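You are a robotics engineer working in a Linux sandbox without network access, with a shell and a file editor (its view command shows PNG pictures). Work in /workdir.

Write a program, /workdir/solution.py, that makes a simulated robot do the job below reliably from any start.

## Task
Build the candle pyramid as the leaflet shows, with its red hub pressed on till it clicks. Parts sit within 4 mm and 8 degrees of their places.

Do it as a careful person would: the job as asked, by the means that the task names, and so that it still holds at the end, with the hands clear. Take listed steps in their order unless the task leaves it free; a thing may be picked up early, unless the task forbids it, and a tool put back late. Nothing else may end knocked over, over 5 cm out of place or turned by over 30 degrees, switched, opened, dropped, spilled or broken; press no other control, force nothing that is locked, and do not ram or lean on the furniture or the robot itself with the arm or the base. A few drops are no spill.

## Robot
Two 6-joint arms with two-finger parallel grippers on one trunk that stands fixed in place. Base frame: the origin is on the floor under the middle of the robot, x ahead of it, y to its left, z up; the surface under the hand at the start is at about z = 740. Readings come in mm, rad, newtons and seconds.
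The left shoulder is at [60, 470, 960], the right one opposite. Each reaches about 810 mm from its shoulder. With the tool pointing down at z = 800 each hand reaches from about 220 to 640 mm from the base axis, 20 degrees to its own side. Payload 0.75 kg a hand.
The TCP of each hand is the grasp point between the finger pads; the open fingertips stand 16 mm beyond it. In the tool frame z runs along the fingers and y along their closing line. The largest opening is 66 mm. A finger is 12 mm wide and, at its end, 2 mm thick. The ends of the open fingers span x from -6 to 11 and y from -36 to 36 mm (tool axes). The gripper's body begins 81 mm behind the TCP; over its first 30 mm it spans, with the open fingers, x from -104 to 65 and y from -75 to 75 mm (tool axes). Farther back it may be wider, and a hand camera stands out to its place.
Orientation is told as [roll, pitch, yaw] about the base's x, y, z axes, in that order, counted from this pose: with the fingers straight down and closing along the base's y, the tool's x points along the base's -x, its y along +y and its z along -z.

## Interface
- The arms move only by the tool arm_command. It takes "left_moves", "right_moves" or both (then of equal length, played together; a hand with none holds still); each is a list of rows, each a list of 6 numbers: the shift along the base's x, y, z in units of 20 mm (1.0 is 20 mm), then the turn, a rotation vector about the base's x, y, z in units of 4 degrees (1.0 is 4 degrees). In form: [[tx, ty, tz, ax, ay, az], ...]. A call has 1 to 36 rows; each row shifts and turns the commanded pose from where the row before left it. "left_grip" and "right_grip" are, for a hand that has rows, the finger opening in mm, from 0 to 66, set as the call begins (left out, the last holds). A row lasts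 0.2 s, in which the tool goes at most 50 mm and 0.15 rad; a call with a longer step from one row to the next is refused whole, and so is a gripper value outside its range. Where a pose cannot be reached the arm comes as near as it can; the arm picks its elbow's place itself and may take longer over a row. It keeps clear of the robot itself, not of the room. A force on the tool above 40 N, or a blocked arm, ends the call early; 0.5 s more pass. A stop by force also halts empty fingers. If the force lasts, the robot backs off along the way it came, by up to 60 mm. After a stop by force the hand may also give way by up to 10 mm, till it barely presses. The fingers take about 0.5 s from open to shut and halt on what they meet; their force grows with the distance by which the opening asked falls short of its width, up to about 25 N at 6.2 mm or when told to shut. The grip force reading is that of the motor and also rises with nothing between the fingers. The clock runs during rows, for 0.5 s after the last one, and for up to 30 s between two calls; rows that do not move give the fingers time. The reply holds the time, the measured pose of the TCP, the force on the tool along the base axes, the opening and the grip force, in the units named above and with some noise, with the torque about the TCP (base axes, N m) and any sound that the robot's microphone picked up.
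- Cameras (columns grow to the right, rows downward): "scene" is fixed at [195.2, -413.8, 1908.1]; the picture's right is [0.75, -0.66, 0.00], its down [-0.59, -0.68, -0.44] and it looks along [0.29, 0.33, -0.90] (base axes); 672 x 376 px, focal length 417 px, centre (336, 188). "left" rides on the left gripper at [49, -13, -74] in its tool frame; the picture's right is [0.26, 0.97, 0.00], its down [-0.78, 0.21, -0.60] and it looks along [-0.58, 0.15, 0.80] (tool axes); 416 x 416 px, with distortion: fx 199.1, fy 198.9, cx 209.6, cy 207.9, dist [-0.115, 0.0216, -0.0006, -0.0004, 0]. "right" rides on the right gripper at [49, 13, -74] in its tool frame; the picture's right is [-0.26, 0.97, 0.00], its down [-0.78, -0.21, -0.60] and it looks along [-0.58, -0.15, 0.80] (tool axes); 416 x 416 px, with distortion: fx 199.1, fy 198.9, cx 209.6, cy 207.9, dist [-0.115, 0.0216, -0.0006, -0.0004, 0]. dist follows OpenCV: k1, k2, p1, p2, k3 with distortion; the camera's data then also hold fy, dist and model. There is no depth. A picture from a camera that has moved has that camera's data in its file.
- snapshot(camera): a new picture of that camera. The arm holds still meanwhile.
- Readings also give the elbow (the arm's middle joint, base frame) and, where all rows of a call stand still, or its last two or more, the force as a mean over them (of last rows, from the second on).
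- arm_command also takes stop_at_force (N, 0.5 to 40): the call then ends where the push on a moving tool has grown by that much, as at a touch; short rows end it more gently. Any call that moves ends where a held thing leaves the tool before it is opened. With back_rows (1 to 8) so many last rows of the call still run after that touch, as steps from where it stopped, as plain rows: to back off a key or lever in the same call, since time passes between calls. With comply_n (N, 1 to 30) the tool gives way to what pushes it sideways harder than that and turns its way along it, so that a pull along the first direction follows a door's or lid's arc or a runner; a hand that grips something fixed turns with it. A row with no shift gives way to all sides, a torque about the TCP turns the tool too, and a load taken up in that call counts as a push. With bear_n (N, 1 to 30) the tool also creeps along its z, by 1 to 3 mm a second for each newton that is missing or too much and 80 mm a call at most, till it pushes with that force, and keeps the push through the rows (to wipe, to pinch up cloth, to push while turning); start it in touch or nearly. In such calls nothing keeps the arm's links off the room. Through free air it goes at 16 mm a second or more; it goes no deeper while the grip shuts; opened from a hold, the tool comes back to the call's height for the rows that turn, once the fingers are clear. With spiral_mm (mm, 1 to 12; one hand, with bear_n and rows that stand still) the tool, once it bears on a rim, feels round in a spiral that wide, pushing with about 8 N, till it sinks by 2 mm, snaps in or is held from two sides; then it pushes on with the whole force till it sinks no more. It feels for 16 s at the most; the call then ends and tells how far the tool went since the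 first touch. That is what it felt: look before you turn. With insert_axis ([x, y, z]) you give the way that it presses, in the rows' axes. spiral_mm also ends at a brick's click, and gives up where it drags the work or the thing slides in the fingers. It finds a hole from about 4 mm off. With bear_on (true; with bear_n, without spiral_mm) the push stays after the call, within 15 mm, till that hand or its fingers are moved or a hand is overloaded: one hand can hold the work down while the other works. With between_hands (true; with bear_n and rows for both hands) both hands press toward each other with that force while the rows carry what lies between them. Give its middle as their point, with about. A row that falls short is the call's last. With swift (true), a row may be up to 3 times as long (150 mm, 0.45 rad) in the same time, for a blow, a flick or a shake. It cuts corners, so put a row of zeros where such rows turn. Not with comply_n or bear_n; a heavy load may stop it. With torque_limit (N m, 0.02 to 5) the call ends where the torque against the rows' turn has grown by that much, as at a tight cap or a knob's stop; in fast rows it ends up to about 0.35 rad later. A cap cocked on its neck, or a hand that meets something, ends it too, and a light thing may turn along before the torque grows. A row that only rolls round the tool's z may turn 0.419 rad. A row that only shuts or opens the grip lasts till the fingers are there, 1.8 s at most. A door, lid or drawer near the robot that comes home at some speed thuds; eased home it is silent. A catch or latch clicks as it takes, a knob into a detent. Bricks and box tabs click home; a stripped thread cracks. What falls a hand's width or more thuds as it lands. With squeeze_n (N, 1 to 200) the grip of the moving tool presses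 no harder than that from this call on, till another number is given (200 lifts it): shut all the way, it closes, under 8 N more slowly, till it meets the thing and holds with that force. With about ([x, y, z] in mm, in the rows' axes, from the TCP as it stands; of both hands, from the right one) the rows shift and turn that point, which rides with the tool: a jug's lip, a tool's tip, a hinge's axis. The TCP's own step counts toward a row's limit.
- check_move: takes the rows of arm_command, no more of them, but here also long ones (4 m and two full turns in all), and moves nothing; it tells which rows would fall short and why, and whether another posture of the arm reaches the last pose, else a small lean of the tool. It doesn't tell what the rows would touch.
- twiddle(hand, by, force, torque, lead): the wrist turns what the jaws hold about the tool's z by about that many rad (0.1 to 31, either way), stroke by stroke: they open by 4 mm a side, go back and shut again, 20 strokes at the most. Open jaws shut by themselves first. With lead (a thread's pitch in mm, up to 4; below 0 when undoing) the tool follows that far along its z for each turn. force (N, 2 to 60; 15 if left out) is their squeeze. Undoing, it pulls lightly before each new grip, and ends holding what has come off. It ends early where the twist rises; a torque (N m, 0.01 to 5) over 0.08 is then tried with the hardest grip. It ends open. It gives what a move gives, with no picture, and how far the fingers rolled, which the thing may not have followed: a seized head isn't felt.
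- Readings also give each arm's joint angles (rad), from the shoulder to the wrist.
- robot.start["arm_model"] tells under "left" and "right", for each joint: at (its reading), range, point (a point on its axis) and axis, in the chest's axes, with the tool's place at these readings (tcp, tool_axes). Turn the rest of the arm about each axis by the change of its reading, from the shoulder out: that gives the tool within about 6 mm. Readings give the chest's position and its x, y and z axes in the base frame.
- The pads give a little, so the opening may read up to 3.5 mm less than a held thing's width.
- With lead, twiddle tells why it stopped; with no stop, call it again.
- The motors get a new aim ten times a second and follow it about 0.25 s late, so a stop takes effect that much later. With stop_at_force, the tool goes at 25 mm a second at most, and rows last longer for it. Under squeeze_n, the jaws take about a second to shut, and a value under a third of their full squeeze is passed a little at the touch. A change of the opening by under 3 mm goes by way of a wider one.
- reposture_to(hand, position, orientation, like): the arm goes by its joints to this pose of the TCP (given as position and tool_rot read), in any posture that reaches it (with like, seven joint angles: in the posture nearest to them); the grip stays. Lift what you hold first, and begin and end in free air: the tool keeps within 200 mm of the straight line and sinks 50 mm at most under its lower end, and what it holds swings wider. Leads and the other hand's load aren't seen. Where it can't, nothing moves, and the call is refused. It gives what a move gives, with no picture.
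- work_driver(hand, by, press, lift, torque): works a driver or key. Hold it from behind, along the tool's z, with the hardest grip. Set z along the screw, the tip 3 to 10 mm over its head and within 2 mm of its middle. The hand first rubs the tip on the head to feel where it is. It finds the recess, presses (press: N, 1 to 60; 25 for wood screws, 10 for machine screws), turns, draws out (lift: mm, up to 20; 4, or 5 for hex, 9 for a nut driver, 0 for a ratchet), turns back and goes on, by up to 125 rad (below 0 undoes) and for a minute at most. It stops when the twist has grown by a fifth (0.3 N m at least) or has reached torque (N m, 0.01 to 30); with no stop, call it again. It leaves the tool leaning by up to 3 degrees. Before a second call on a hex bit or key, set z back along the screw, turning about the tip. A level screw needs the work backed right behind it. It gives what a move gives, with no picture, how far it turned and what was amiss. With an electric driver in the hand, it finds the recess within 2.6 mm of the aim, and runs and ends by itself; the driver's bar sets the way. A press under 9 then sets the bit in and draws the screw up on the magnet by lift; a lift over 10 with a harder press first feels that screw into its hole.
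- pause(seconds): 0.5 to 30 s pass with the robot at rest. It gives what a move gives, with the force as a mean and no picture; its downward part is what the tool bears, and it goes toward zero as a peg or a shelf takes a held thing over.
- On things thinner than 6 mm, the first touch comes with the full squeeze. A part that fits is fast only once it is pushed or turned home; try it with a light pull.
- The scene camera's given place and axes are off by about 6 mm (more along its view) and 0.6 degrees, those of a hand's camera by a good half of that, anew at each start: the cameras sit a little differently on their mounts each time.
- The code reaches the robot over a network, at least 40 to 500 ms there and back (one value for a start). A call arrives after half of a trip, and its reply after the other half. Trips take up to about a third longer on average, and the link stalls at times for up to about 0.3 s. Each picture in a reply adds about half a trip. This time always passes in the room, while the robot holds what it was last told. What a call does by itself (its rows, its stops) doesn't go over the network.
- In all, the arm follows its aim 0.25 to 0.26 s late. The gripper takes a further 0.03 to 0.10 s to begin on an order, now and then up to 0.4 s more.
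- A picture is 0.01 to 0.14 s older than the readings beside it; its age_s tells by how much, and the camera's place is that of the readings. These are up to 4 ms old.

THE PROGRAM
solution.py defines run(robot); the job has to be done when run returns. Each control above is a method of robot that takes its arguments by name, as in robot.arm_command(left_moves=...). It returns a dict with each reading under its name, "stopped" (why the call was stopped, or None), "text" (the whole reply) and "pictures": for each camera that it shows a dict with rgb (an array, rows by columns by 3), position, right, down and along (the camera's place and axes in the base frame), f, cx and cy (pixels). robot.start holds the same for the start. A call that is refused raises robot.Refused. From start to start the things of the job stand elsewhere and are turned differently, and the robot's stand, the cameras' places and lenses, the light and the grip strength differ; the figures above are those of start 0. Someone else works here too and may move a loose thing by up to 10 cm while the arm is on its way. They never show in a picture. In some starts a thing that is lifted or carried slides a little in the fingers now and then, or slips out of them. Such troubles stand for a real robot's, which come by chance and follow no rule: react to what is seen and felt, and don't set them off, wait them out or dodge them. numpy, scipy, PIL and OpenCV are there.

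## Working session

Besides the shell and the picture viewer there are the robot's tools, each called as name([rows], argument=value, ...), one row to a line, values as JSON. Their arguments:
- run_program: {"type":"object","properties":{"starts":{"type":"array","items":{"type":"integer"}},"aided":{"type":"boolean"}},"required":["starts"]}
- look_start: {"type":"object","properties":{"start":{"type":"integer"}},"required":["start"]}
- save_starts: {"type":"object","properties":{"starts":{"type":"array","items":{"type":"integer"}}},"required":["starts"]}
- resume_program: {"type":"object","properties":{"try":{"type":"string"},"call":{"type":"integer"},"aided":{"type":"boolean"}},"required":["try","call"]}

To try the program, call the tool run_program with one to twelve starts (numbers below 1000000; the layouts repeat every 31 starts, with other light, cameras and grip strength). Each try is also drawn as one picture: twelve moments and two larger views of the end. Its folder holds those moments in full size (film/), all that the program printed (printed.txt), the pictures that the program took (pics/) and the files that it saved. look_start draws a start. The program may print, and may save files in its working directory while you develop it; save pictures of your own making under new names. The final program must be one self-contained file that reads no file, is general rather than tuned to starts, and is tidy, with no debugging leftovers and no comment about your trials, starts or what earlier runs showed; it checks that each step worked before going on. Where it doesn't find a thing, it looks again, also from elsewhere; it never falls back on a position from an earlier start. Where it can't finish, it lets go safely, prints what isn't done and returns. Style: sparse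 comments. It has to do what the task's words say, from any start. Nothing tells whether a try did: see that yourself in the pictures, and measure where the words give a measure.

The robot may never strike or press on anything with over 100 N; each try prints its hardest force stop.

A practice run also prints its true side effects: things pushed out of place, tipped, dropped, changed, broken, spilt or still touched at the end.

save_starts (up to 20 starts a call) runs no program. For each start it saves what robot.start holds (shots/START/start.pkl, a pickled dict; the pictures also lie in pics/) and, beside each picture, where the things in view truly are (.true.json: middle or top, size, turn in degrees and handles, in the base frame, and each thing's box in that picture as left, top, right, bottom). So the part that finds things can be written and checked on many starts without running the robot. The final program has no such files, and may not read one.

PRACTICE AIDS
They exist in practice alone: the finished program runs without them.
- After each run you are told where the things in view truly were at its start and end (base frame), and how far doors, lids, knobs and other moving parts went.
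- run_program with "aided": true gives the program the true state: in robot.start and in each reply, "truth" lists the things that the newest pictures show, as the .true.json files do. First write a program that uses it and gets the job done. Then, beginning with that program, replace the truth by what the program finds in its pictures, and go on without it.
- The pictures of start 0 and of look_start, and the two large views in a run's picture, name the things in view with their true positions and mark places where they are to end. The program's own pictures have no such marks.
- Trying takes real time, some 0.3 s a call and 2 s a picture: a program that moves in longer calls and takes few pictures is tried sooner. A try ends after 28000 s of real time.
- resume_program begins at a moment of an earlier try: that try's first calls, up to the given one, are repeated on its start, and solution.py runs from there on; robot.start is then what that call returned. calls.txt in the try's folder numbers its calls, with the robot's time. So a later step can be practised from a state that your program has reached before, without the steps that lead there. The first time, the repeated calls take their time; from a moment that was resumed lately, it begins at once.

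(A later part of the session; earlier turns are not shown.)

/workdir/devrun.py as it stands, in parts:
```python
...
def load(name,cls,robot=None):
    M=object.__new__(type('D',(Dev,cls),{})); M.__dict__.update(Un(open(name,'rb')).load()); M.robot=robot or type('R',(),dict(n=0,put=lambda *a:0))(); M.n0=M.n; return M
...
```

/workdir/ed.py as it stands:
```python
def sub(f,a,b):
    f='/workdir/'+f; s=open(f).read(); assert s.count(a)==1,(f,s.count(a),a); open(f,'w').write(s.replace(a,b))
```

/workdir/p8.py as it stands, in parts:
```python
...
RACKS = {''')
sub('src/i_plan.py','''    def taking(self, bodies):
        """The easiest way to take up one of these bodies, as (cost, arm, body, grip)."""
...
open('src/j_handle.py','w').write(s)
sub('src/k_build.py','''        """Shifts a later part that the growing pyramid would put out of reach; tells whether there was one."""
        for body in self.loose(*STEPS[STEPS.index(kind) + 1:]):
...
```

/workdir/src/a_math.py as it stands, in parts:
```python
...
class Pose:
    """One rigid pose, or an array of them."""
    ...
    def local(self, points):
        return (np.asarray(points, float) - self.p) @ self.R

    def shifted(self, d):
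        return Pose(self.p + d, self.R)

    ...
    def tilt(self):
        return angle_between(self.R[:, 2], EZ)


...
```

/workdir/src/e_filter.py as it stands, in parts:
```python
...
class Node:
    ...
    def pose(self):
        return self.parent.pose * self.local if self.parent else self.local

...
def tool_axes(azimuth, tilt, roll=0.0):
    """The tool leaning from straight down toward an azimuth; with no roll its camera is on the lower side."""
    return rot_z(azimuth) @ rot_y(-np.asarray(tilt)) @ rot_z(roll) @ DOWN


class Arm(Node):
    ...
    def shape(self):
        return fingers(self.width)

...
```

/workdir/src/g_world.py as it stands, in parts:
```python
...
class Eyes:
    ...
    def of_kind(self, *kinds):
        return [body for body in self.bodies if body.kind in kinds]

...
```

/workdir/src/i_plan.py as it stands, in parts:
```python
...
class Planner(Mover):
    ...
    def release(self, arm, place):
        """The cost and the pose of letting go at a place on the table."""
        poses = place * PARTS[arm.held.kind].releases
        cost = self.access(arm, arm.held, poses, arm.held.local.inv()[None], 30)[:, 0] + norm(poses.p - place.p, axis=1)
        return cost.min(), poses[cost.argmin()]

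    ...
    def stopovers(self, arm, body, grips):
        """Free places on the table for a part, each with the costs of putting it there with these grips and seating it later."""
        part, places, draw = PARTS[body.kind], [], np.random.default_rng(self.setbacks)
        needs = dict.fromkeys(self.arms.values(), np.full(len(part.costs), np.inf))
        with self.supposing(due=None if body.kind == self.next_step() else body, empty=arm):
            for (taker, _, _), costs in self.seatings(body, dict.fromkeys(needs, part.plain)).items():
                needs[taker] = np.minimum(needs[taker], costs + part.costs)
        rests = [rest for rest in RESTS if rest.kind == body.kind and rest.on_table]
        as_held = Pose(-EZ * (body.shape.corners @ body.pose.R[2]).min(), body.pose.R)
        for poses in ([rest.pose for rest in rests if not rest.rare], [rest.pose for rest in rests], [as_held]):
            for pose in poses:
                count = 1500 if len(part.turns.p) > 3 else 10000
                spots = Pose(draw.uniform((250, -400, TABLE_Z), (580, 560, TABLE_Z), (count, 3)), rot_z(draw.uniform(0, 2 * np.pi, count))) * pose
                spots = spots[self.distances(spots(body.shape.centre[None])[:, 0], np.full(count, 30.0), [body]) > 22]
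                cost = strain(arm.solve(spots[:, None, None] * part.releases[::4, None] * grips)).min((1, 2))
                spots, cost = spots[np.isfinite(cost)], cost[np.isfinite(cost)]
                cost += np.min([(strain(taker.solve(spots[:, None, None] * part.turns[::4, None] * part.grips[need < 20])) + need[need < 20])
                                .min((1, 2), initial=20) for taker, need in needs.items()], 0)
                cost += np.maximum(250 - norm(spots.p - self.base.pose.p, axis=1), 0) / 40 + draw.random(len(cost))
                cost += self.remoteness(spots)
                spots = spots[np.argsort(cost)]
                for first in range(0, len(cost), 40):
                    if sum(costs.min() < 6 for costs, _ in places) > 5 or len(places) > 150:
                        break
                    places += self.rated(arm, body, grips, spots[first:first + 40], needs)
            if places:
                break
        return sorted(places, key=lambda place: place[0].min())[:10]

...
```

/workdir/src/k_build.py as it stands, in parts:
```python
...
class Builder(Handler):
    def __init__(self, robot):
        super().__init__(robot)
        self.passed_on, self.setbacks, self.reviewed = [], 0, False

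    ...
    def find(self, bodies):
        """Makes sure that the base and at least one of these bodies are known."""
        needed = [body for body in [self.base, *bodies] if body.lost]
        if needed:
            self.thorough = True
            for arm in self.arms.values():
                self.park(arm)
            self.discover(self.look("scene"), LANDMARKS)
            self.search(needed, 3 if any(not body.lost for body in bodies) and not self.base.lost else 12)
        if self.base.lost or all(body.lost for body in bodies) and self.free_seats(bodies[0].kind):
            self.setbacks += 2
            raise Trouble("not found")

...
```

View /workdir/v/a.png

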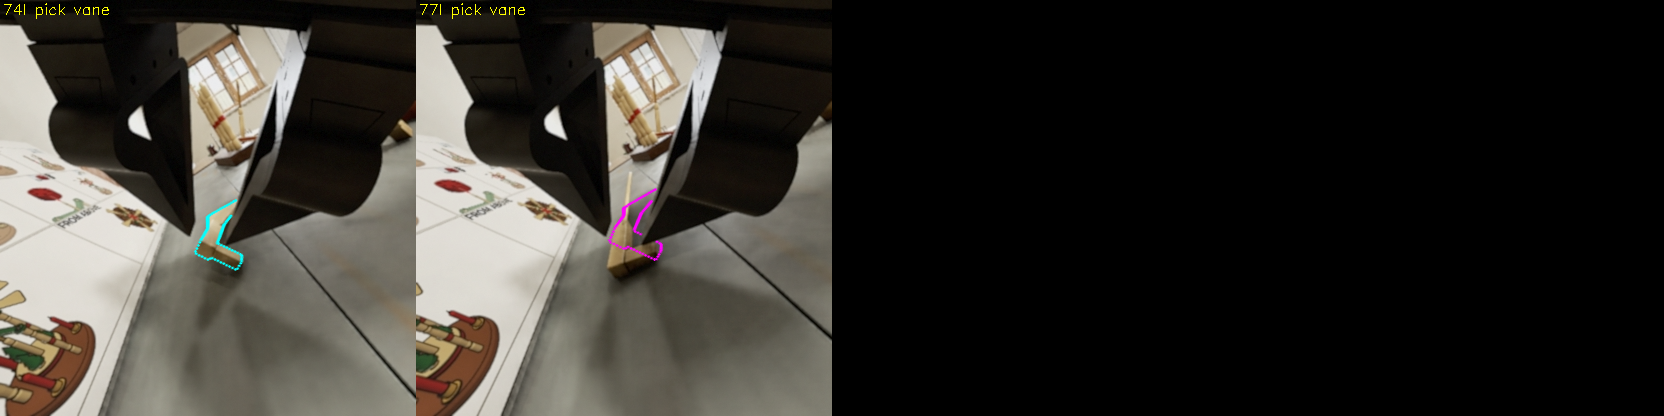

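```bash
cd /workdir && cat src/g_world.py
```

```text
# ---------------------------------------------------------------- seeing

class Body(Node):
    """A thing on the table, in a hand or on the pyramid.  Once lost it stays an obstacle until it is found again."""

    def __init__(self, known, kind):
        super().__init__(known, Pose(), variances(1, 1))
        self.kind, self.shape, self.seat = kind, None, None
        self.trust, self.failures = -0.1, 0

    @property
    def lost(self):
        return self.trust < 0 or isinstance(self.parent, Body) and self.parent.lost

    @property
    def sure(self):
        return self.trust > 0.25 or self.parent is not None


class Eyes:
    """Keeps the filter in step with the robot's readings and pictures."""

    def __init__(self, robot):
        self.robot, self.known = robot, Filter()
        self.arms = {name: Arm(self.known, name, robot.start) for name in HANDS}
        told = Picture("scene", robot.start["pictures"]["scene"]).told
        turn = in_axes(told.R)
        self.cameras = {name: arm.camera for name, arm in self.arms.items()}
        self.cameras["scene"] = Node(self.known, told, turn @ variances((6, 6, 12), 0.6) @ turn.T)
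        self.whites = {name: [] for name in self.cameras}
        self.bodies = [Body(self.known, kind) for kind, count in COUNTS.items() for _ in range(count)]
        self.base, self.hub, self.rotor = self.of_kind("base", "hub", "turntable")
        self.thorough = False

    def of_kind(self, *kinds):
        return [body for body in self.bodies if body.kind in kinds]

    def seated(self, *kinds):
        return [body for body in self.of_kind(*kinds) if body.seat]

    def sway(self, degrees, turn, lean=(0, 0)):
        """Allows for the rotor having turned, and having leaned over together with the yoke and the pillars."""
        slopes = np.zeros((len(self.known.cov), 2))
        for body in self.seated("turntable", "pillar", "yoke") if self.seated("yoke") else [self.rotor]:
            slopes[body.index] = np.vstack([-skew(150 * EZ), 0 * np.eye(3)] if body.kind == "yoke" else [0 * np.eye(3), np.eye(3)])[:, :2]
            body.correct(slopes[body.index] @ lean)
            body.loosen(variances((0.3, 0.3, 0.1), 0.3) * degrees ** 2)
        self.known.cov += slopes @ slopes.T * (degrees * DEG) ** 2
        self.rotor.loosen(variances(0, (0, 0, turn)))

    def upright(self, pose):
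        """Where something on the rotor would be if the rotor did not lean."""
        rotor = self.rotor.local
        return self.base.pose * Pose((0, 0, rotor.p[2]), turn_onto(rotor.R[:, 2], EZ) @ rotor.R) * self.rotor.pose.inv() * pose

    def wheel_turn(self, pic):
        """The turn of the rotor that best lays the seated vanes on the cream that nothing else explains."""
        vanes, angles = self.seated("vane"), np.arange(-120, 121, 2) * DEG
        blades = np.vstack([vane.seat([(x, 0, 4.8) for x in (50, 65, 80, 95)]) for vane in vanes])
        points = (self.hub.pose * turned(angles))(blades)
        rays = points.reshape(-1, 3) - pic.pose.p
        depth, _, material = cast(self.scene(pic.name, without=vanes), pic.pose.p, rays / norm(rays, axis=1)[:, None])
        telling = (depth > norm(rays, axis=1)) & (material != CREAM) & (material != PALE)
        score = (pic.lookup(pic.chance(CREAM) - np.float32(0.35), points) * telling.reshape(len(angles), -1)).sum(1) / 2
        return angles[(np.convolve(score, np.ones(5) / 5, "same") - 0.7 * np.abs(angles)).argmax()]

    def scene(self, viewer, first=None, without=()):
        """The solids that a camera may see, led by one node's."""
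        nodes = [body for body in self.bodies if not body.lost and body not in without] + list(self.arms.values())
        nodes = [first] * bool(first) + [node for node in nodes if node is not first]
        return ([(node.shape, node.pose) for node in nodes] + [(STAND, Pose())]
                + [solid for arm in self.arms.values() for solid in arm.solids(viewer)])

    def develop(self, name, data):
        pic = Picture(name, data)
        pic.pose = self.cameras[name].pose
        white = pic.table_colour()
        if white is not None:
            self.whites[name].append(white)
        if self.whites[name]:
            pic.white = np.median(self.whites[name], 0)
        pic.fits = {}
        return pic

    def fit(self, pic, node, slack):
        return Fit(pic, self.scene(pic.name, node), 0, self.known.spread(self.cameras[pic.name], node) + slack)

    def retrace(self, pic, body, fit, gain):
        """Tries whether a body that fits poorly has slid in the fingers, turned with the rotor or been nudged."""
        mover, tries, slack = body, [body.local], variances((6, 6, 2), (3, 3, 6))
        if isinstance(body.parent, Arm):
            tries += [body.local * Pose((0, 0, way * d)) for d in (4, 9, 15) for way in (-1, 1)]
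            tries += [Pose(PAD, rot_y(way * a * DEG)) * Pose(-PAD) * body.local for a in (8, 18, 30) for way in (-1, 1)]
            slack = variances(1.5, 3)
        elif body.seat:
            mover, slack = self.rotor, variances((4, 4, 0.8) if body.pose.p[2] > TABLE_Z + 150 else 0.8, (1, 1, 3))
            angles = [0, self.wheel_turn(pic)] if self.seated("vane") else vec(6, -6, 13, -13, 21, -21, 30, -30, 40, -40) * DEG
            tries = [mover.local * Pose(R=rot_z(angle)) for angle in angles]
        start = best = mover.local
        first, bar = fit, max(fit.support + gain, 0.62)
        for mover.local in tries:
            other = self.fit(pic, body, slack)
            if other.support > bar and other.count > max(0.7 * first.count, 30):
                fit, best, bar = other, mover.local, other.support + 0.02
        mover.local = best
        if fit is not first:
            if mover is self.rotor:
                self.sway(1.5, 6)
            else:
                mover.loosen(slack)
            self.log("retraced", body.kind, start.twist_to(best), body.pose.twist_to(fit.pose), first.count, first.support, bar)  #DEV
        return fit

    def measure(self, pic, node, slack=variances(0.7, 0.7), at_work=False):
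        """Fits a body or a hand's fingers to the picture and, if the outline is borne out, learns from it."""
        camera = self.cameras[pic.name]
        fit = self.fit(pic, node, slack)
        if at_work and fit.count > 35:
            limit, gain = (0.68, 0.1) if node.seat and node.kind in ("turntable", "hub") else (0.48, 0.2)
            if fit.support < limit:
                fit = self.retrace(pic, node, fit, gain)
        pic.fits[node], fit.good, fit.bad = fit, fit.support > 0.52, fit.count > 25 and fit.support < 0.33
        if fit.good:
            spread = self.known.spread(camera, node)
            gap = node.pose.twist_to(fit.pose)
            fit.surprise = gap @ np.linalg.solve(np.eye(6) + fit.weight @ (spread + variances(0.3, 0.2)), fit.weight @ gap)
            if fit.surprise > 25 and isinstance(node, Body):
                node.loosen(variances(3, 3))
            self.known.update(camera, node, fit)
            pic.pose = camera.pose
        return fit

    def study(self, pic, bodies=None):
        """Measures the bodies in view, the large ones first, and notes those that are not where they were."""
        if pic.name in self.arms and len(self.whites[pic.name]) < 6:
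            self.measure(pic, self.arms[pic.name], variances(0.2, 0.05))
        ranked = []
        for body in self.bodies if bodies is None else bodies:
            if body.shape:
                local = pic.pose.local(body.pose(body.shape.centre))
                size = pic.f[0] * body.shape.radius / norm(local)
                if local[2] + body.shape.radius > 0.5 * norm(local) and size > 14:
                    ranked.append((body.lost, body.kind in ("leaflet", "rack"), -size, len(ranked), body))
        for *_, body in sorted(ranked):
            if COUNTS[body.kind] > 1 and np.trace(self.known.spread(self.cameras[pic.name], body)[:2, :2]) > 16 ** 2:
                continue
            fit = self.measure(pic, body, at_work=body.kind in ROTOR if body.seat else bodies is not None or body is self.base)
            if not body.parent and (pic.name in self.arms or not 0.25 < fit.support < 0.62):
                body.trust = np.clip(body.trust + fit.evidence, -0.1, 0.8)
        for body in self.seated(*STEPS):
            if body in pic.fits and body.parent in pic.fits and pic.fits[body.parent].good:
                body.trust = np.clip(body.trust + 0.3 * pic.fits[body].good - 0.3 * pic.fits[body].bad, -0.1, 0.8)

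    def lose(self, body):
        """Notes that a body is no longer where it was, but probably near."""
        if body.parent:
            body.put(None, Pose((*body.pose.p[:2], TABLE_Z), body.pose.R), variances(1, 1))
        body.trust, body.seat, self.thorough = -0.1, None, True
        self.log("lost", body.kind, body.pose.p.round())  #DEV

    def host(self, kind):
        return self.of_kind(PARTS[kind].host)[0]

    def free_seats(self, kind):
        return [seat for seat in PARTS[kind].seats if all(body.seat is not seat for body in self.bodies)]

    def check_seats(self, pic):
        """Looks whether a lost part has dropped into a seat."""
        for body in self.bodies:
            if body.shape and body.lost and not body.parent and body.kind in STEPS and (self.host(body.kind).seat or PARTS[body.kind].host == "base"):
                host, before = self.host(body.kind), body.local
                for seat in self.free_seats(body.kind):
                    body.put(host, seat, variances(1.5, 2))
                    if self.measure(pic, body).evidence > 0.08:
                        body.seat, body.trust = seat, 0.4
                        break
                else:
                    body.put(None, before, variances(1, 1))

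    def discover(self, pic, kinds=COUNTS):
        """Looks all over a picture for bodies that are lost, or that fit better than those not yet sure."""
        camera, drawn = self.cameras[pic.name], None
        self.check_seats(pic)
        for kind in kinds:
            unsure = [body for body in self.of_kind(kind) if not body.sure]
            if not unsure:
                continue
            poor = [body for body in unsure if body in pic.fits and pic.fits[body].count > 20 and pic.fits[body].support < 0.75]
            rests = [rest for rest in RESTS if rest.kind == kind and (self.thorough or not rest.rare)]
            slopes, seen_from = camera.slopes(), pic.pose
            scene = self.scene(pic.name, without=poor)
            if drawn != poor:
                owners, drawn = pic.owners(scene), poor
            for fit in detect(pic, scene, owners, rests, len(unsure), slopes @ self.known.cov @ slopes.T):
                pose = camera.pose * seen_from.inv() * fit.pose
                gaps = {body: norm(body.pose(body.shape.centre) - pose(fit.rest.shape.centre)) if body.shape else 150 for body in unsure}
                body = min(unsure, key=lambda body: body.trust + gaps[body] / 1e4 - 2 * (gaps[body] < 25))
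                if fit.evidence > body.trust or body in poor and fit.support > pic.fits[body].support + 0.1:
                    unsure.remove(body)
                    drawn = None
                    if body is self.base:
                        pose = min((pose * Pose(R=rot_z(k * 120 * DEG)) for k in range(3)), key=lambda pose: norm(pose.R - body.pose.R))
                    level_pose = Pose((*pose.p[:2], fit.start.p[2]), turn_onto(pose.R @ fit.start.R[2], EZ) @ pose.R)
                    body.put(None, level_pose, fit.cov + variances((60, 60, 0), (0, 0, 20)))
                    body.shape, body.trust = fit.rest.shape, fit.evidence
                    fit.pose, fit.good = pose, True
                    self.known.update(camera, body, fit)
                    pic.pose, pic.fits[body] = camera.pose, fit
```

```bash
cd /workdir && cat src/h_motion.py
```

```text
# ---------------------------------------------------------------- moving

JOINT_COST = vec(450, 450, 350, 170, 200, 130)
OPEN = 66


class Trouble(Exception):
    """A step that did not work and has to be tried in another way."""


def within_limits(q):
    return ((q > JOINT_LOW) & (q < JOINT_HIGH)).all(-1)


def joint_line(a, b, step):
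    count = int(norm((b - a) * JOINT_COST) / step) + 1
    return a + (b - a) * np.arange(1, count + 1)[:, None] / count


class Mover(Eyes):
    def __init__(self, robot):
        super().__init__(robot)
        self.random = np.random.default_rng(0)
        self.last = robot.start
        self.floor, self.heard = TABLE_Z, ""
        self.unrest = 0.0
        self.table = np.zeros((1, 3))

    def other(self, arm):
        return self.arms[OTHER[arm.name]]

    def call(self, control, **arguments):
        self.last = getattr(self.robot, control)(**arguments)
        self.heard += str(self.last.get("heard") or "")
        for arm in self.arms.values():
            arm.read(self.last)
        return self.last

    def check_holds(self):
        for arm in self.arms.values():
            body = arm.held
            if body and arm.width < min(0.4 * PARTS[body.kind].thickness, 4):
                arm.held = None
                self.lose(body)
                raise Trouble(f"the {body.kind} slipped out")

    def look(self, name, bodies=None):
        pic = self.develop(name, self.robot.snapshot(camera=name)["pictures"][name])
        self.study(pic, bodies)
        return pic

    def distances(self, points, far, ignore):
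        """How far each point is from the things and the robot's stand, exact up to its own limit."""
        solids = [(body.shape, body.pose) for body in self.bodies if body.shape and body not in ignore]
        low, high = points.min(0) - 100, points.max(0) + 100
        for shape, pose in solids + [(STAND, Pose())]:
            centre = pose(shape.centre)
            if norm(centre - np.clip(centre, low, high)) < shape.radius:
                d = points - centre
                near = np.flatnonzero(np.einsum("ij,ij->i", d, d) < np.maximum(shape.radius + far, 0) ** 2)
                far[near] = shape.distance(pose.local(points[near]), far[near])
        return far

    def clearance(self, arm, q, width=None, load=None, ignore=(), cap=40.0, partner=True, fine=False):
        """For each row of joint angles, the room between this arm and everything else, up to a cap.

        For fine work the fingertips' room counts several times, since their place is known best.
        """
        if load is None and arm.held:
            load = arm.held.shape, arm.held.local
        centres, radii = arm.balls(q, arm.width if width is None else width, load)
        points, radii = centres.reshape(-1, 3), np.tile(radii, len(q))
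        other = self.other(arm)
        far = self.distances(points, np.minimum(points[:, 2] - self.floor, cap + radii), [*ignore, arm.held, partner or other.held])
        if partner:
            low, high = points.min(0) - 100, points.max(0) + 100
            theirs, sizes = other.balls(other.q[None], other.width)
            for centre, size in zip(theirs[0][sizes > 5], sizes[sizes > 5] + 20):
                if norm(centre - np.clip(centre, low, high)) < size:
                    d = points - centre
                    far = np.minimum(far, np.sqrt(np.einsum("ij,ij->i", d, d)) - size)
        return ((far - radii) * (np.maximum(7 / radii, 1) if fine else 1)).reshape(len(q), -1).min(1)

    def play(self, arm, path, free=True, settle=1, **options):
        """Runs one arm along a path of joint readings; tells whether it ran to the end."""
        start = arm.settled()
        rows = [row.tolist() for row in arm.rows(path)] + [[0] * 6] * settle
        for first in range(0, len(rows), 36):
            reply = self.call("arm_command", **{arm.name + "_moves": rows[first:first + 36]}, **options)
            if reply["stopped"] or "out of reach" in reply["text"]:
                arm.aim, arm.way = arm.q + arm.sag, np.zeros(6)
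                arm.command = arm.read_pose(arm.aim)
                arm.lead_cov[:, 0, 0] += 0.01 ** 2
                self.check_holds()
                arm.balked.append(arm.q)
                return False
        self.check_holds()
        if free:
            arm.learn_lead(start)
        return True

    def grip(self, arm, width, **options):
        return self.call("arm_command", **{arm.name + "_moves": [[0] * 6], arm.name + "_grip": float(width)}, **options)

    def line(self, arm, goal, step):
        """Joint readings along the straight way to a pose."""
        start = arm.pose_at(arm.settled())
        twist = start.twist_to(goal)
        count = int(max(norm(twist[:3]), 250 * norm(twist[3:])) / step) + 1
        path = np.array([arm.solve(start.moved(twist * k / count)) for k in range(1, count + 1)])
        if (np.abs(np.diff([arm.q, *path], axis=0)) > 1).any() or (path[:, 2] < 0.3).any():
            raise Trouble("out of reach")
        return path

    def slide(self, arm, goal, step=20, **options):
        return self.play(arm, self.line(arm, goal, step), **options)

    def reach(self, arm, goal, tolerance=0.8, point=(0, 0, 0), step=15, weights=vec(1, 1, 1)):
        """Slides to a pose and corrects until a point of the tool is there."""
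        for k in range(7):
            if norm((arm.pose(point) - goal(point)) * weights) < tolerance * (1 + 0.15 * k) and norm(rotvec(arm.pose.R @ goal.R.T)) < DEG:
                break
            if not self.slide(arm, goal, step):
                raise Trouble("the arm was stopped")

    def lower(self, arm, goal, step, wobble=0.0):
        """Slides into contact; the wrist may circle meanwhile to work a peg into its hole."""
        path = self.line(arm, goal, step)
        phase = np.arange(len(path)) * 1.1
        size = wobble / HAND * np.minimum(np.arange(len(path))[::-1] / 3, 1)
        sideways = size * np.sin(phase) / np.sin(path[:, 4])
        path[:, 3:] += np.column_stack([sideways, size * np.cos(phase), -sideways * np.cos(path[:, 4])])
        return self.play(arm, path, free=False)

    def relax(self, arm):
        """Takes the strain out of an arm that presses on something."""
        arm.aim, arm.way = arm.q + arm.sag, np.zeros(6)
        self.play(arm, [arm.q], free=False, settle=0)

    def route(self, arm, goal, margin=25):
        """Corners of a free way through joint space: out of the clutter at both ends, and over it between them."""
        ends = np.array([arm.q, goal])
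        room, tools = self.clearance(arm, ends), arm.pose_at(ends)

        def free(*corners):
            q = np.vstack([joint_line(a, b, 15) for a, b in zip(corners, corners[1:])])
            steps = norm((q[:, None] - ends) * JOINT_COST, axis=2)
            need = np.minimum((np.minimum(room * 0.7, room) - 1 + 0.04 * steps).min(1), margin)
            floor = np.minimum((tools.p[:, 2] - 15 + 0.08 * steps).min(1), TABLE_Z + 170)
            return (arm.pose_at(q).p[:, 2] >= floor).all() and (self.clearance(arm, q, cap=margin + 1) >= need).all()

        if free(*ends):
            return [goal]
        sides = []
        for end, tool in zip(ends, tools):
            back, home, away = (unit(way * (1, 1, 0)) for way in (-tool.R[:, 2], arm.shoulder - tool.p, tool.p - self.base.pose.p))
            outs = [arm.solve(tool.shifted(EZ * up + far * way)) for up, far, way in (
                (70, 0, back), (50, 45, back), (10, 50, back), (30, 0, back), (140, 0, back), (60, 100, back),
                (40, 70, home), (100, 120, home), (30, 50, away), (110, 80, away), (15, 30, away))]
            sides.append([[end, out] for out in outs if within_limits(out) and np.abs(out - end).max() < 1 and free(end, out)] + [[end]])
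        for attempt in range(200):
            mine, theirs = sides[attempt % 2], sides[1 - attempt % 2]
            if attempt < 8:
                way, step = mine[0], vec(0, -0.18, 0, 0, 0, 0) * (attempt // 2)
            else:
                way = mine[self.random.integers(len(mine))]
                step = ((arm.ready - way[-1]) * self.random.uniform(-0.2, 1) + self.random.normal(0, 0.2, 6)) * self.random.uniform(0.2, 1)
            corner = np.clip(way[-1] + step, JOINT_LOW, JOINT_HIGH)
            if free(way[-1], corner):
                mine.append(way + [corner])
                for other in (theirs[-1], min(theirs, key=lambda other: norm((other[-1] - corner) * JOINT_COST))):
                    if free(corner, other[-1]):
                        way = (mine[-1] + other[::-1])[::1 - 2 * (attempt % 2)]
                        for k in range(len(way) - 2, 0, -1):
                            if free(way[k - 1], way[k + 1]):
                                del way[k]
                        return way[1:]
        return None

    def travel(self, arm, goal, **options):
        """Goes to a posture; the other arm makes way if need be."""
        other = self.other(arm)
        (mine,), sizes = arm.balls(goal[None], OPEN)
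        (theirs,), their_sizes = other.balls(other.q[None], OPEN)
        corners = (norm(mine[:, None] - theirs, axis=2) - sizes[:, None] - their_sizes).min() > 70 and self.route(arm, goal)
        if not corners:
            self.park(other)
            corners = self.route(arm, goal)
        self.follow(arm, corners, **options)

    def follow(self, arm, corners, **options):
        if not corners:
            raise Trouble("no free way")
        path = [arm.q]
        for corner in corners:
            path += [*joint_line(path[-1], corner, 42), corner]
        if not self.play(arm, np.array(path[1:]), **options):
            raise Trouble("the arm was stopped")

    def park(self, arm):
        """Takes an arm to its rest; the other one goes first if it is in the way."""
        if np.abs(arm.q - arm.ready).max() > 0.1:
            other, corners = self.other(arm), self.route(arm, arm.ready)
            if not corners:
                self.follow(other, self.route(other, other.ready))
            self.follow(arm, corners or self.route(arm, arm.ready))

    def viewpoints(self, arm, target, distances, slopes, azimuths=np.arange(0, 360, 15) * DEG):
        """Joint angles at which the hand's camera faces a point, with the distance and direction of each view."""
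        distance, slope, azimuth, roll = combinations(distances, slopes, azimuths, np.arange(-180, 180, 30) * DEG)
        sight = unit(vec(-0.22, 0, 1))
        R = tool_axes(azimuth, np.pi / 2 - slope, roll)
        direction = R[..., 2]
        R = R @ turn_onto(sight, EZ)
        q = arm.solve(Pose(target - direction * distance[:, None] - R @ arm.camera.local.p, R))
        ok = within_limits(q)
        return q[ok], distance[ok], direction[ok]

    def travel_to_best(self, arm, q, cost, room=30):
        """Goes to the cheapest of these postures that is free and can be got to."""
        q = q[np.argsort(cost + norm((q - arm.q) * JOINT_COST, axis=1) / 1500)[:600]]
        for first in range(0, len(q), 50):
            batch = q[first:first + 50]
            for goal in batch[self.clearance(arm, batch, OPEN) > room][:2]:
                corners = self.route(arm, goal)
                if corners:
                    return self.follow(arm, corners, **{arm.name + "_grip": OPEN})
        raise Trouble("no place for the camera")

    def view(self, arm, target, distance, slope, azimuth=None):
        """Takes the hand's camera as near to the given view as it can get."""
        q, distances, directions = self.viewpoints(arm, target, distance * vec(1, 1.3, 1.7, 2.3), slope + vec(0, -15, 15, -30, 30) * DEG)
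        cost = np.log(distances / distance) * 1.5 + np.abs(np.arcsin(-directions[:, 2]) - slope)
        if azimuth is not None:
            cost += np.abs(wrap(np.arctan2(directions[:, 1], directions[:, 0]) - azimuth)) * np.cos(slope)
        self.travel_to_best(arm, q, cost)

    def in_sight(self, arm, q, points):
        """How well the hand's camera sees each point from each posture, from 0 to 1."""
        cameras = arm.pose_at(q) * arm.camera.local
        local = cameras.inv()(points)
        rays = points - cameras.p[:, None]
        x, y, z = np.moveaxis(arm.pose_at(q).inv()(points) - arm.camera.local.p, -1, 0)
        below_fingers = x > -0.5 * z
        over_stand = rays[..., 2] * (STAND_EDGE[0] - cameras.p[:, :1]) > rays[..., 0] * (STAND_EDGE[1] - cameras.p[:, 2:])
        framed = np.abs(local[..., :2]).max(-1) < local[..., 2]
        return (below_fingers & framed & (over_stand | (cameras.p[:, :1] > STAND_EDGE[0]))) * np.clip(2.6 - norm(rays, axis=2) / 220, 0, 1)

    def search(self, bodies, views):
        """Takes pictures from one place after another until these bodies are surely known."""
        grid = np.column_stack(combinations(np.arange(200, 740, 40.0), np.arange(-700, 600, 40.0), [TABLE_Z + 20]))
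        need = np.ones(len(grid))
        kinds = [kind for kind in COUNTS if any(body.kind == kind for body in bodies)]
        for count in range(views):
            unsure = [body for body in bodies if not body.sure]
            if not unsure:
                break
            self.floor = max([TABLE_Z] + [rest.top for rest in RESTS for body in unsure if body.lost and rest.kind == body.kind != "leaflet"])
            weight = need * (0.02 + any(body.lost for body in unsure))
            for body in unsure:
                for clue in [body] if body.shape else [rack for rack in self.of_kind("rack") if rack.shape is RACKS.get(body.kind, False)]:
                    spread = 100 if body.lost else 30
                    weight += need ** 0.3 * 3 * np.exp(-0.5 * (norm(grid - clue.pose(clue.shape.centre), axis=1) / spread) ** 2)
            options = []
            for arm in self.arms.values():
                if not arm.held:
                    targets = grid[self.random.choice(len(grid), 12, p=weight ** 2 / (weight ** 2).sum())]
                    q = np.vstack([self.viewpoints(arm, target, vec(300, 400), vec(50, 70) * DEG)[0] for target in targets])
                    q = self.random.permutation(q)[:500]
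                    q = q[(arm.pose_at(q).p[:, 2] > self.floor + 50) & (arm.pose_at(q).p[:, 1] * arm.sign < 0)]
                    if len(q):
                        options.append((arm, q, -2 * np.log(self.in_sight(arm, q, grid) @ weight + 1e-3)))
            try:
                arm, q, cost = min(options, key=lambda option: option[2].min())
                self.travel_to_best(arm, q, cost)
                need *= 1 - 0.75 * self.in_sight(arm, arm.q[None], grid)[0]
                self.discover(self.look(arm.name), kinds)
            except (Trouble, ValueError):
                self.floor = TABLE_Z
                for arm in self.arms.values():
                    self.park(arm)
        self.floor = TABLE_Z

    def survey(self):
        """Finds all things: the large ones from the scene camera, then the rest from the hands' cameras."""
        self.floor = max(rest.top for rest in RESTS if rest.kind != "leaflet")
        for name, arm in self.arms.items():
            self.study(self.develop(name, self.robot.start["pictures"][name]))
            self.play(arm, [arm.q - vec(0, 0.12, 0, 0, 0, 0)])
            self.park(arm)
        self.discover(self.look("scene"), LANDMARKS)
        for arm in self.arms.values():
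            self.view(arm, vec(450, -50, TABLE_Z) if self.base.lost else self.base.pose.p, 350, 60 * DEG)
            self.discover(self.look(arm.name))
            self.park(arm)
        self.search(self.of_kind("base", "leaflet", *STEPS), 9)
        self.search(self.bodies, 2)
        if not all(body.sure for body in self.of_kind(*STEPS)):
            self.thorough = True
            self.search(self.of_kind(*STEPS), 8)
        self.place_racks()
        known = [body.pose(body.shape.corners)[:, :2] for body in self.bodies if body.sure]
        if known:
            self.table = ConvexHull(np.vstack(known)).equations

    def place_racks(self):
        """A row of pillars or candles tells where its rack is, even where little of the rack shows."""
        for kind, middle in ROW_MIDDLES.items():
            row = sorted((body.pose.p * (1, 1, 0) for body in self.of_kind(kind) if body.sure), key=lambda p: -p[1])
            if len(row) == 3 and abs(norm(row[2] - row[0]) - 90) < 8:
                pose = Pose(row[1] + EZ * TABLE_Z, rot_z(heading(row[2] - row[0]))) * Pose((-middle, 0, 0))
                rack = min(self.of_kind("rack"), key=lambda rack: rack.trust - (rack.shape is RACKS[kind]) - 2 * (norm(rack.pose.p - pose.p) < 70))
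                if rack.lost or rack.shape is not RACKS[kind] or norm(rack.pose.p - pose.p) > 12:
                    self.log("rack placed", kind, rack.pose.p.round(), pose.p.round(), rack.trust)  #DEV
                    rack.put(None, pose, variances((5, 5, 1), (0.3, 0.3, 2)))
                    rack.shape, rack.trust = RACKS[kind], 0.4
```

```bash
cd /workdir && python - <<'E'
from ed import sub
sub('src/k_build.py','''        """Makes sure that the base and at least one of these bodies are known."""
        needed = [body for body in [self.base, *bodies] if body.lost]
''','''        """Makes sure that the base and one of these bodies are known, and looks for parts that have just gone astray."""
        needed = [body for body in self.of_kind("base", *STEPS)
                  if body.lost and (body in (self.base, *bodies) or body not in self.missed)]
''')
sub('src/k_build.py','''        if self.base.lost or all(body.lost for body in bodies) and''','''        self.missed = [body for body in self.bodies if body.lost]
        if self.base.lost or all(body.lost for body in bodies) and''')
sub('src/k_build.py','''self.passed_on, self.setbacks, self.reviewed = [], 0, False''','''self.passed_on, self.missed, self.setbacks, self.reviewed = [], [], 0, False''')
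E
cat > t69.py <<'E'
from devrun import *
M=load('runs/030_start234/ck_1293.pkl',Builder)
for a in M.arms.values(): a.balked=[]
arm=next(a for a in M.arms.values() if a.held); b=arm.held; g=b.local.inv()
print(arm.name,g(PAD).round(),g.R.round(2),M.setbacks)
for s in (0,1,2):
    M.setbacks=s; t=time.process_time(); pl=M.stopovers(arm,b,g[None]); print([(c.round(1),p.p.round().tolist(),round(p.tilt()/DEG),round(M.release(arm,p)[0],1)) for c,p in pl[:4]],time.process_time()-t)
E
python t69.py; cat /tmp/fa_all.txt; for f in /tmp/fa_{10,7,11,29,5,17}.txt; do tail -1 $f | cut -c1-250; done
```

```text
left [16.  1.  6.] [[ 0.02  0.03  1.  ]
 [-0.    1.   -0.03]
 [-1.   -0.    0.02]] 1
[] 42.396807255
[] 42.811098028
[] 42.061158673999984
10 Lba down Lva* down Lva* down Lva* down Rtu Ltr Ltr T-20 Ltr Rpi Rpi Rpi Ryo Lca Rca Lca Lca Rhu Lva Lva Lva T60 Lva T60 T-40 Lva Rva* T-140 | base moved 74 calls 412 pics 305 t 1132 cpu 91
7 Rva HAND down Lva* down Rva* down Rtu Rtr Ltr T100 Ltr Rpi Rpi Rpi Ryo Lca Lca Rca Rhu Rva Rva Lva Lva down Rva Lva down Rva Lva down T-60 Rva | base moved 0 calls 413 pics 301 t 1099 cpu 147
11 Lva down SHOVEl Rva down Rtu Rtr Ltr Rtr Rpi Rpi Rpi Ryo Rca Lca Lca Rhu Rva Lva Lva Lva down T-80 Lva T-60 Lva Lva down T-100 Lva | base moved 0 calls 388 pics 288 t 1086 cpu 79
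29 Rba down SHOVEl Lva* down Rtu Ltr Ltr Rtr Rpi Rpi Rpi Ryo Lca Rca Lca Lca Rhu Lva Lva T-40 Lva Lva Lva down T-40 Lva Lva* down T140 T20 Lva | base moved 121 calls 399 pics 304 t 1110 cpu 83
5 Rba down Lva down Rva* down Rtu Ltr Rtr T40 Ltr Rpi Rpi Rpi Ryo Rca Lca Lca Rhu Rva Rva Lva T60 Lva Lva down Rva Lva down T-160 T-40 Lva | base moved 40 calls 397 pics 295 t 1094 cpu 97
17 Rba down Rtu Rtr Ltr Ltr Rpi Rpi Rpi Ryo Lca Rca Lca Lca Rhu Rva T-20 Rva Lva down Rva Lva down Rva Lva down Lva T180 T40 Lva | base moved 85 calls 390 pics 300 t 1089 cpu 81
```

```bash
cd /workdir && python - <<'E'
from ed import sub
sub('src/i_plan.py','''        for poses in ([rest.pose for rest in rests if not rest.rare], [rest.pose for rest in rests], [as_held]):
''','''        usual, rare = ([rest.pose for rest in rests if rest.rare == rare] for rare in (False, True))
        for poses in (usual, rare, [as_held], [as_held.shifted(25 * EZ)], [as_held.shifted(50 * EZ)]):
''')
E
python t69.py; cat src/f_detect.py
```

```text
left [16.  1.  6.] [[ 0.02  0.03  1.  ]
 [-0.    1.   -0.03]
 [-1.   -0.    0.02]] 1
[] 109.363263988
[] 102.103727631
[] 87.70379105800001


# ---------------------------------------------------------------- finding things

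TABLE_AREA = vec(170, -780), vec(830, 660)


class Rest:
    """One way in which a kind of thing rests on the table, with a template to look for it."""

    def __init__(self, kind, shape, material, key, turn=None, lift=0.0, period=360, play=(0.3, 0.3), rare=False):
        self.kind, self.shape, self.material, self.period = kind, shape, material, period * DEG
        self.rare, self.on_table = rare, lift == 0
        R = np.eye(3) if turn is None else turn
        key = R @ vec(*key)
        self.pose = Pose((-key[0], -key[1], lift - (shape.corners @ R[2]).min()), R)
        self.cov = variances((7, 7, play[0]), (play[1], play[1], 10))
        self.height = TABLE_Z + self.pose.p[2] + key[2]
        self.top = TABLE_Z + self.pose(shape.corners)[:, 2].max()

    @functools.cache
    def template(self, slant):
        """Outline points, outward normals and materials, as seen from +x at this angle from above."""
        R = tool_axes(np.pi, slant)
        centre = self.pose(self.shape.centre)
        view = Picture("", dict(rgb=np.zeros((600, 600, 3)), f=1000, cx=300, cy=300, position=centre - 1000 * R[:, 2],
                                right=R[:, 0], down=R[:, 1], along=R[:, 2]))
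        outline = Outline(view, [(self.shape, self.pose)], 0)
        rim = np.flatnonzero(outline.outer == ANY)
        rim = rim[np.linspace(0, len(rim) - 1, 32).astype(int)]
        return self.pose(outline.points[rim]), outline.normals[rim] @ R[:, :2].T, outline.inner[rim]

    def match(self, pic, maps, spots, yaws, slant):
        """The best of these placings as rows (x, y, yaw, score)."""
        points, normals, materials = self.template(slant)
        probe = np.clip(self.shape.radius / 18, 4, 9)
        for stride, keep in ((4, 2500), (1, 400)):
            poses, score = Pose(spots, rot_z(yaws)), 0
            for m in set(materials[::stride]):
                some = np.flatnonzero(materials[::stride] == m) * stride
                inner, outer = (pic.lookup(maps(m), poses(points[some] + way * probe * normals[some]), 0.3) for way in (-1, 1))
                score = score + (inner - outer).sum(1) * stride / len(points)
            best = np.argsort(-score)[:keep]
            spots, yaws, score = spots[best], yaws[best], score[best]
        return np.column_stack([spots[:, :2], yaws, score])

    def candidates(self, pic, maps, count):
        """The likeliest poses, given a map of each material."""
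        v, u = np.nonzero(maps(self.material) > 0.5)
        spots = pic.on_plane(np.stack([u, v], 1), self.height)
        spots = spots[((spots[:, :2] > TABLE_AREA[0]) & (spots[:, :2] < TABLE_AREA[1])).all(1)]
        spots = spots[norm(spots - pic.pose.p, axis=1) < pic.f[0] * (2 + self.shape.radius / 80 + 2 * (pic.name == "scene"))]
        grain = 3.5 + self.shape.radius / 40
        spots = spots[np.unique((spots[:, 0] // grain) * 1000 + spots[:, 1] // grain, return_index=True)[1]] * (1, 1, 0) + EZ * TABLE_Z
        if not len(spots):
            return []
        if self.period:
            yaws = np.arange(-self.period / 2, self.period / 2, min(12 * DEG, 9 / self.shape.radius))
            rows = self.match(pic, maps, np.repeat(spots, len(yaws), 0), np.tile(yaws, len(spots)), 0.0)
        else:
            x, y, z = (pic.pose.p - spots).T
            slants = np.minimum(np.arctan2(np.hypot(x, y), z - self.shape.centre[2]) // 0.3, 3) * 0.3 + 0.15
            rows = np.vstack([self.match(pic, maps, spots[slants == s], np.arctan2(y, x)[slants == s], s) for s in set(slants)])
        found = []
        while len(found) < count and rows[:, 3].max() > 0.28:
            x, y, yaw, score = rows[rows[:, 3].argmax()]
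            found.append((score, self, Pose((x, y, TABLE_Z), rot_z(yaw)) * self.pose))
            alike = np.abs(wrap(rows[:, 2] - yaw, self.period or 1e-9)) < 0.7
            rows[alike & (norm(rows[:, :2] - (x, y), axis=1) < min(0.4 * self.shape.radius + 6, 25)), 3] = 0
        return found

    def phased(self, pic, pose):
        """Turns a round part about its axis until its holes and cups lie where the picture lacks its own colour."""
        if self.kind not in ("base", "turntable", "hub"):
            return pose
        marks = [piece.centre + 0.6 * (piece.corners() - piece.centre) for piece in self.shape.pieces if norm(piece.centre[:2]) > 10]
        turned = pose * Pose(R=rot_z(np.arange(0, 120, 3) * DEG))
        own = pic.chance(self.material) * np.minimum(pic.rgb.mean(2) / pic.white.mean(), 1).astype(np.float32)
        return turned[pic.lookup(own, turned(np.concatenate(marks)), 0.5).sum(1).argmin()]


RESTS = [
    Rest("base", BASE, WOOD, (0, 45, 20), period=0),
    Rest("leaflet", LEAFLET, PALE, (10, 0, 18), period=30, play=(1, 0.5)),
    Rest("yoke", YOKE, GREEN, (0, 10, 10), period=120),
    Rest("hub", HUB, RED, (0, 0, 28), period=0),
    Rest("turntable", TURNTABLE, CREAM, (15, 0, 37), period=0, play=(0.5, 1)),
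    Rest("turntable", TURNTABLE, CREAM, (0, 20, 37), rot_y(25 * DEG), play=(3, 5)),
    *[Rest("rack", shape, RACK, (0, 12, shape.corners[:, 2].max()), play=(1, 0.3)) for shape in RACKS.values()],
    Rest("pillar", PILLAR, CREAM, (0, 0, 115), lift=14, period=0, play=(0.7, 1)),
    Rest("tree", TREE, GREEN, (0, 0, 30), period=0, play=(2.5, 0.7)),
    Rest("tree", TREE, GREEN, (0, 0, 30), rot_y(103 * DEG), play=(1.5, 4)),
    Rest("candle", CANDLE, RED, (0, 0, 45), lift=4, period=0, play=(1.5, 1)),
    Rest("vane", VANE, CREAM, (80, 0, 4), rot_y(9 * DEG) @ rot_x(-35 * DEG), play=(1, 2)),
    Rest("vane", VANE, CREAM, (80, 0, 4), rot_y(2 * DEG), lift=7, play=(1, 2)),
    # After a fall: lying on the table, or propped on something.
    *[Rest(*thing, lift=lift, play=play, rare=True) for lift, play in ((0, (1, 3)), (13, (11, 10))) for thing in (
        ("turntable", TURNTABLE, CREAM, (0, 0, 37), rot_y(106.5 * DEG)),
        ("pillar", PILLAR, CREAM, (0, 0, 60), rot_y(90 * DEG)),
        ("candle", CANDLE, RED, (0, 0, 37), rot_y(90 * DEG)),
        ("hub", HUB, RED, (0, 0, 14), rot_y(90 * DEG)),
        ("vane", VANE, CREAM, (80, 0, 4), rot_x(30 * DEG)),
        ("vane", VANE, CREAM, (80, 0, 4), rot_y(-6 * DEG) @ rot_x(-85 * DEG)),
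        ("vane", VANE, CREAM, (80, 0, 4), rot_y(4 * DEG) @ rot_x(145 * DEG)))],
    *[Rest(*thing, lift=13, play=(11, 10), rare=True) for thing in (
        ("tree", TREE, GREEN, (0, 0, 30), rot_y(103 * DEG)),
        ("yoke", YOKE, GREEN, (0, 10, 10)),
        ("vane", VANE, CREAM, (80, 0, 4), rot_x(-30 * DEG)))],
    Rest("candle", CANDLE, RED, (0, 0, 45), period=0, rare=True),
    Rest("hub", HUB, RED, (0, 0, 28), lift=13, period=0, play=(11, 10), rare=True),
]
COUNTS = dict(base=1, leaflet=1, yoke=1, hub=1, turntable=1, rack=3, pillar=3, tree=3, candle=3, vane=6)
STEPS = ("turntable", "tree", "pillar", "yoke", "candle", "hub", "vane")
ROTOR = ("turntable", "tree", "hub", "vane")
LANDMARKS = ("base", "leaflet", "yoke", "hub", "turntable", "rack")


def depth_in(scene, shape, poses):
    """How deep a shape sticks in the table or in other solids, at each of these poses."""
    points = poses(shape.skin).reshape(-1, 3)
    room = np.minimum(points[:, 2] - TABLE_Z, 0)
    for solid, pose in scene:
        if norm(pose(solid.centre) - points[0]) < solid.radius + 2 * shape.radius + 60:
            room = solid.distance(pose.local(points), room)
    return -room.reshape(-1, len(shape.skin)).min(1)


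def propped(pic, scene, shape, pose):
    """The lowest pose in the same line of sight at which a part lies on other things rather than in them."""
    lift, tilt, azimuth = combinations(np.arange(0, 37, 3.0), vec(0, 7, 14, 22) * DEG, np.arange(8) * np.pi / 4)
    centre = pose(shape.centre)
    ray = pic.pose.p - centre
    poses = Pose(centre + np.outer(lift, ray / ray[2]), rot_z(azimuth) @ rot_y(tilt) @ rot_z(-azimuth))
    poses = poses * Pose(-centre) * pose
    return poses[(lift + 15 * tilt + 5 * np.maximum(depth_in(scene, shape, poses), 1.5)).argmin()]


def detect(pic, scene, owners, rests, count, camera_cov):
    """Up to `count` fits of a kind of thing that the scene does not hold yet; `owners` is the scene's image."""
    @functools.cache
    def explained(material):
        alike = {BLACK, PALE, material, {WOOD: RACK, RACK: WOOD}.get(material)}
        return np.array([bool(shape.materials & alike) for shape, _ in scene] + [False])[owners]

    @functools.cache
    def maps(material):
        known = cv2.resize(explained(material).astype(np.float32), tuple(pic.size.tolist())) > 0.2
        return cv2.GaussianBlur(np.where(known, np.float32(0.3), pic.chance(material)), (0, 0), 0.7)

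    tried = sorted((c for rest in rests for c in rest.candidates(pic, maps, count + 1)), key=lambda c: -c[0])
    fits = []
    for score, rest, pose in tried[:2 * count + 2]:
        if score > 0.6 * tried[0][0]:
            starts = [(pose, rest.cov, 0.1 * rest.rare)]
            if rest.kind in STEPS and rest.on_table and depth_in(scene, rest.shape, pose)[0] > 6:
                starts = [(pose, rest.cov, 0.3), (propped(pic, scene, rest.shape, pose), variances(7, 9), 0.1 * rest.rare)]
            for start, cov, doubt in starts:
                arm = lever(start.p - pic.pose.p)
                spread = cov + arm @ camera_cov @ arm.T * np.diag(vec(0, 0, 1, 1, 1, 0))
                fit = Fit(pic, scene + [(rest.shape, rest.phased(pic, start))], len(scene), spread)
                fit.rest, fit.start, fit.cov, fit.rank = rest, start, cov, doubt - fit.support - 0.3 * score
                fits.append(fit)
    found, taken = [], np.zeros(owners.shape, bool)
    for fit in sorted(fits, key=lambda fit: fit.rank):
        if fit.evidence > 0.02 and len(found) < count:
            mask = pic.owners([(fit.rest.shape, fit.pose)]) == 0
            beside = np.array([shape is STAND for shape, _ in scene] + [True])[owners]
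            around = (cv2.dilate(mask.astype(np.uint8), np.ones((5, 5))) > mask) & beside
            table = pic.chance(TABLE)[1::3, 1::3] * (owners < 0)
            on_table = fit.rest.kind != "rack" or (table[around].sum() > 0.6 * around.sum() and abs(fit.pose.p[1]) < 600)
            if on_table and (mask & ~taken & ~explained(fit.rest.material)).sum() > 0.6 * mask.sum():
                taken |= mask
                found.append(fit)
    return found
```

```bash
cd /workdir && python - <<'E'
from ed import sub
sub('src/i_plan.py','''        as_held = Pose(-EZ * (body.shape.corners @ body.pose.R[2]).min(), body.pose.R)
        usual, rare = ([rest.pose for rest in rests if rest.rare == rare] for rare in (False, True))
        for poses in (usual, rare, [as_held], [as_held.shifted(25 * EZ)], [as_held.shifted(50 * EZ)]):
''','''        usual, rare = ([rest.pose for rest in rests if rest.rare == rare] for rare in (False, True))
        anyhow = [Pose(-EZ * (body.shape.corners @ R[2]).min(), R) for R in (body.pose.R, tool_axes(0, 0.5, 0) @ grips.R[0].T)]
        for poses in (usual, rare, anyhow):
''')
E
sed -i 's/for s in (0,1,2)/for s in (0,)/' t69.py; python t69.py; cat /tmp/fa_all.txt | wc -l; ls -t /tmp/fa_*.txt | head -3
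```

```text
left [16.  1.  6.] [[ 0.02  0.03  1.  ]
 [-0.    1.   -0.03]
 [-1.   -0.    0.02]] 1
[(array([1.8]), [390.0, 173.0, 840.0], 62, np.float64(0.4)), (array([2.1]), [385.0, 158.0, 840.0], 62, np.float64(0.4)), (array([2.3]), [381.0, 212.0, 840.0], 62, np.float64(0.4)), (array([3.3]), [376.0, 171.0, 840.0], 62, np.float64(0.4))] 46.922747928
0
/tmp/fa_28.txt
/tmp/fa_25.txt
/tmp/fa_27.txt
```

```bash
cd /workdir && cat build.py; python build.py | cut -c1-200 | head -20; awk 'length>120 && !/#DEV/ {n++} END {print n}' src/*.py; awk 'length>130 && !/#DEV/ {n++} END {print n}' src/*.py; which black yapf autopep8 ruff pyflakes; python -c "import black" 
```

```text
import glob,re,ast,sys
s=''.join(open(f).read() for f in sorted(glob.glob('/workdir/src/*.py')))
s=''.join(l for l in s.splitlines(True) if '#DEV' not in l)
open('/workdir/final.py','w').write(s)
T=ast.parse(s); names=set(); used={}
for n in ast.walk(T):
    if isinstance(n,(ast.FunctionDef,ast.ClassDef)): names.add(n.name)
    if isinstance(n,ast.Name): (names.add(n.id) if isinstance(n.ctx,ast.Store) else used.__setitem__(n.id,1))
    if isinstance(n,ast.Attribute): (names.add(n.attr) if isinstance(n.ctx,ast.Store) else used.__setitem__(n.attr,1))
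print('lines',s.count('\n'),'unused',sorted(n for n in names if n not in used and not n.startswith('_')))
for f in ast.walk(T):
    if isinstance(f,ast.FunctionDef):
        st={n.id for n in ast.walk(f) if isinstance(n,ast.Name) and isinstance(n.ctx,ast.Store)}|{a.arg for a in f.args.args}
        ld={n.id for n in ast.walk(f) if isinstance(n,ast.Name) and isinstance(n.ctx,ast.Load)}
        if st-ld-{'_','self'}: print(' unused in',f.name,st-ld-{'_','self'})
print('long lines',sum(len(l)>120 for l in s.split('\n')),max(map(len,s.split('\n'))))
lines 2542 unused ['force', 'run']
 unused in retrace {'start'}
 unused in in_sight {'y'}
 unused in search {'count'}
long lines 97 158
97
41which: no black in (/usr/local/sbin:/usr/local/bin:/usr/sbin:/usr/bin:/sbin:/bin)
which: no yapf in (/usr/local/sbin:/usr/local/bin:/usr/sbin:/usr/bin:/sbin:/bin)
which: no autopep8 in (/usr/local/sbin:/usr/local/bin:/usr/sbin:/usr/bin:/sbin:/bin)
which: no ruff in (/usr/local/sbin:/usr/local/bin:/usr/sbin:/usr/bin:/sbin:/bin)
which: no pyflakes in (/usr/local/sbin:/usr/local/bin:/usr/sbin:/usr/bin:/sbin:/bin)
Traceback (most recent call last):
  File "<string>", line 1, in <module>
    import black
ModuleNotFoundError: No module named 'black'
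```

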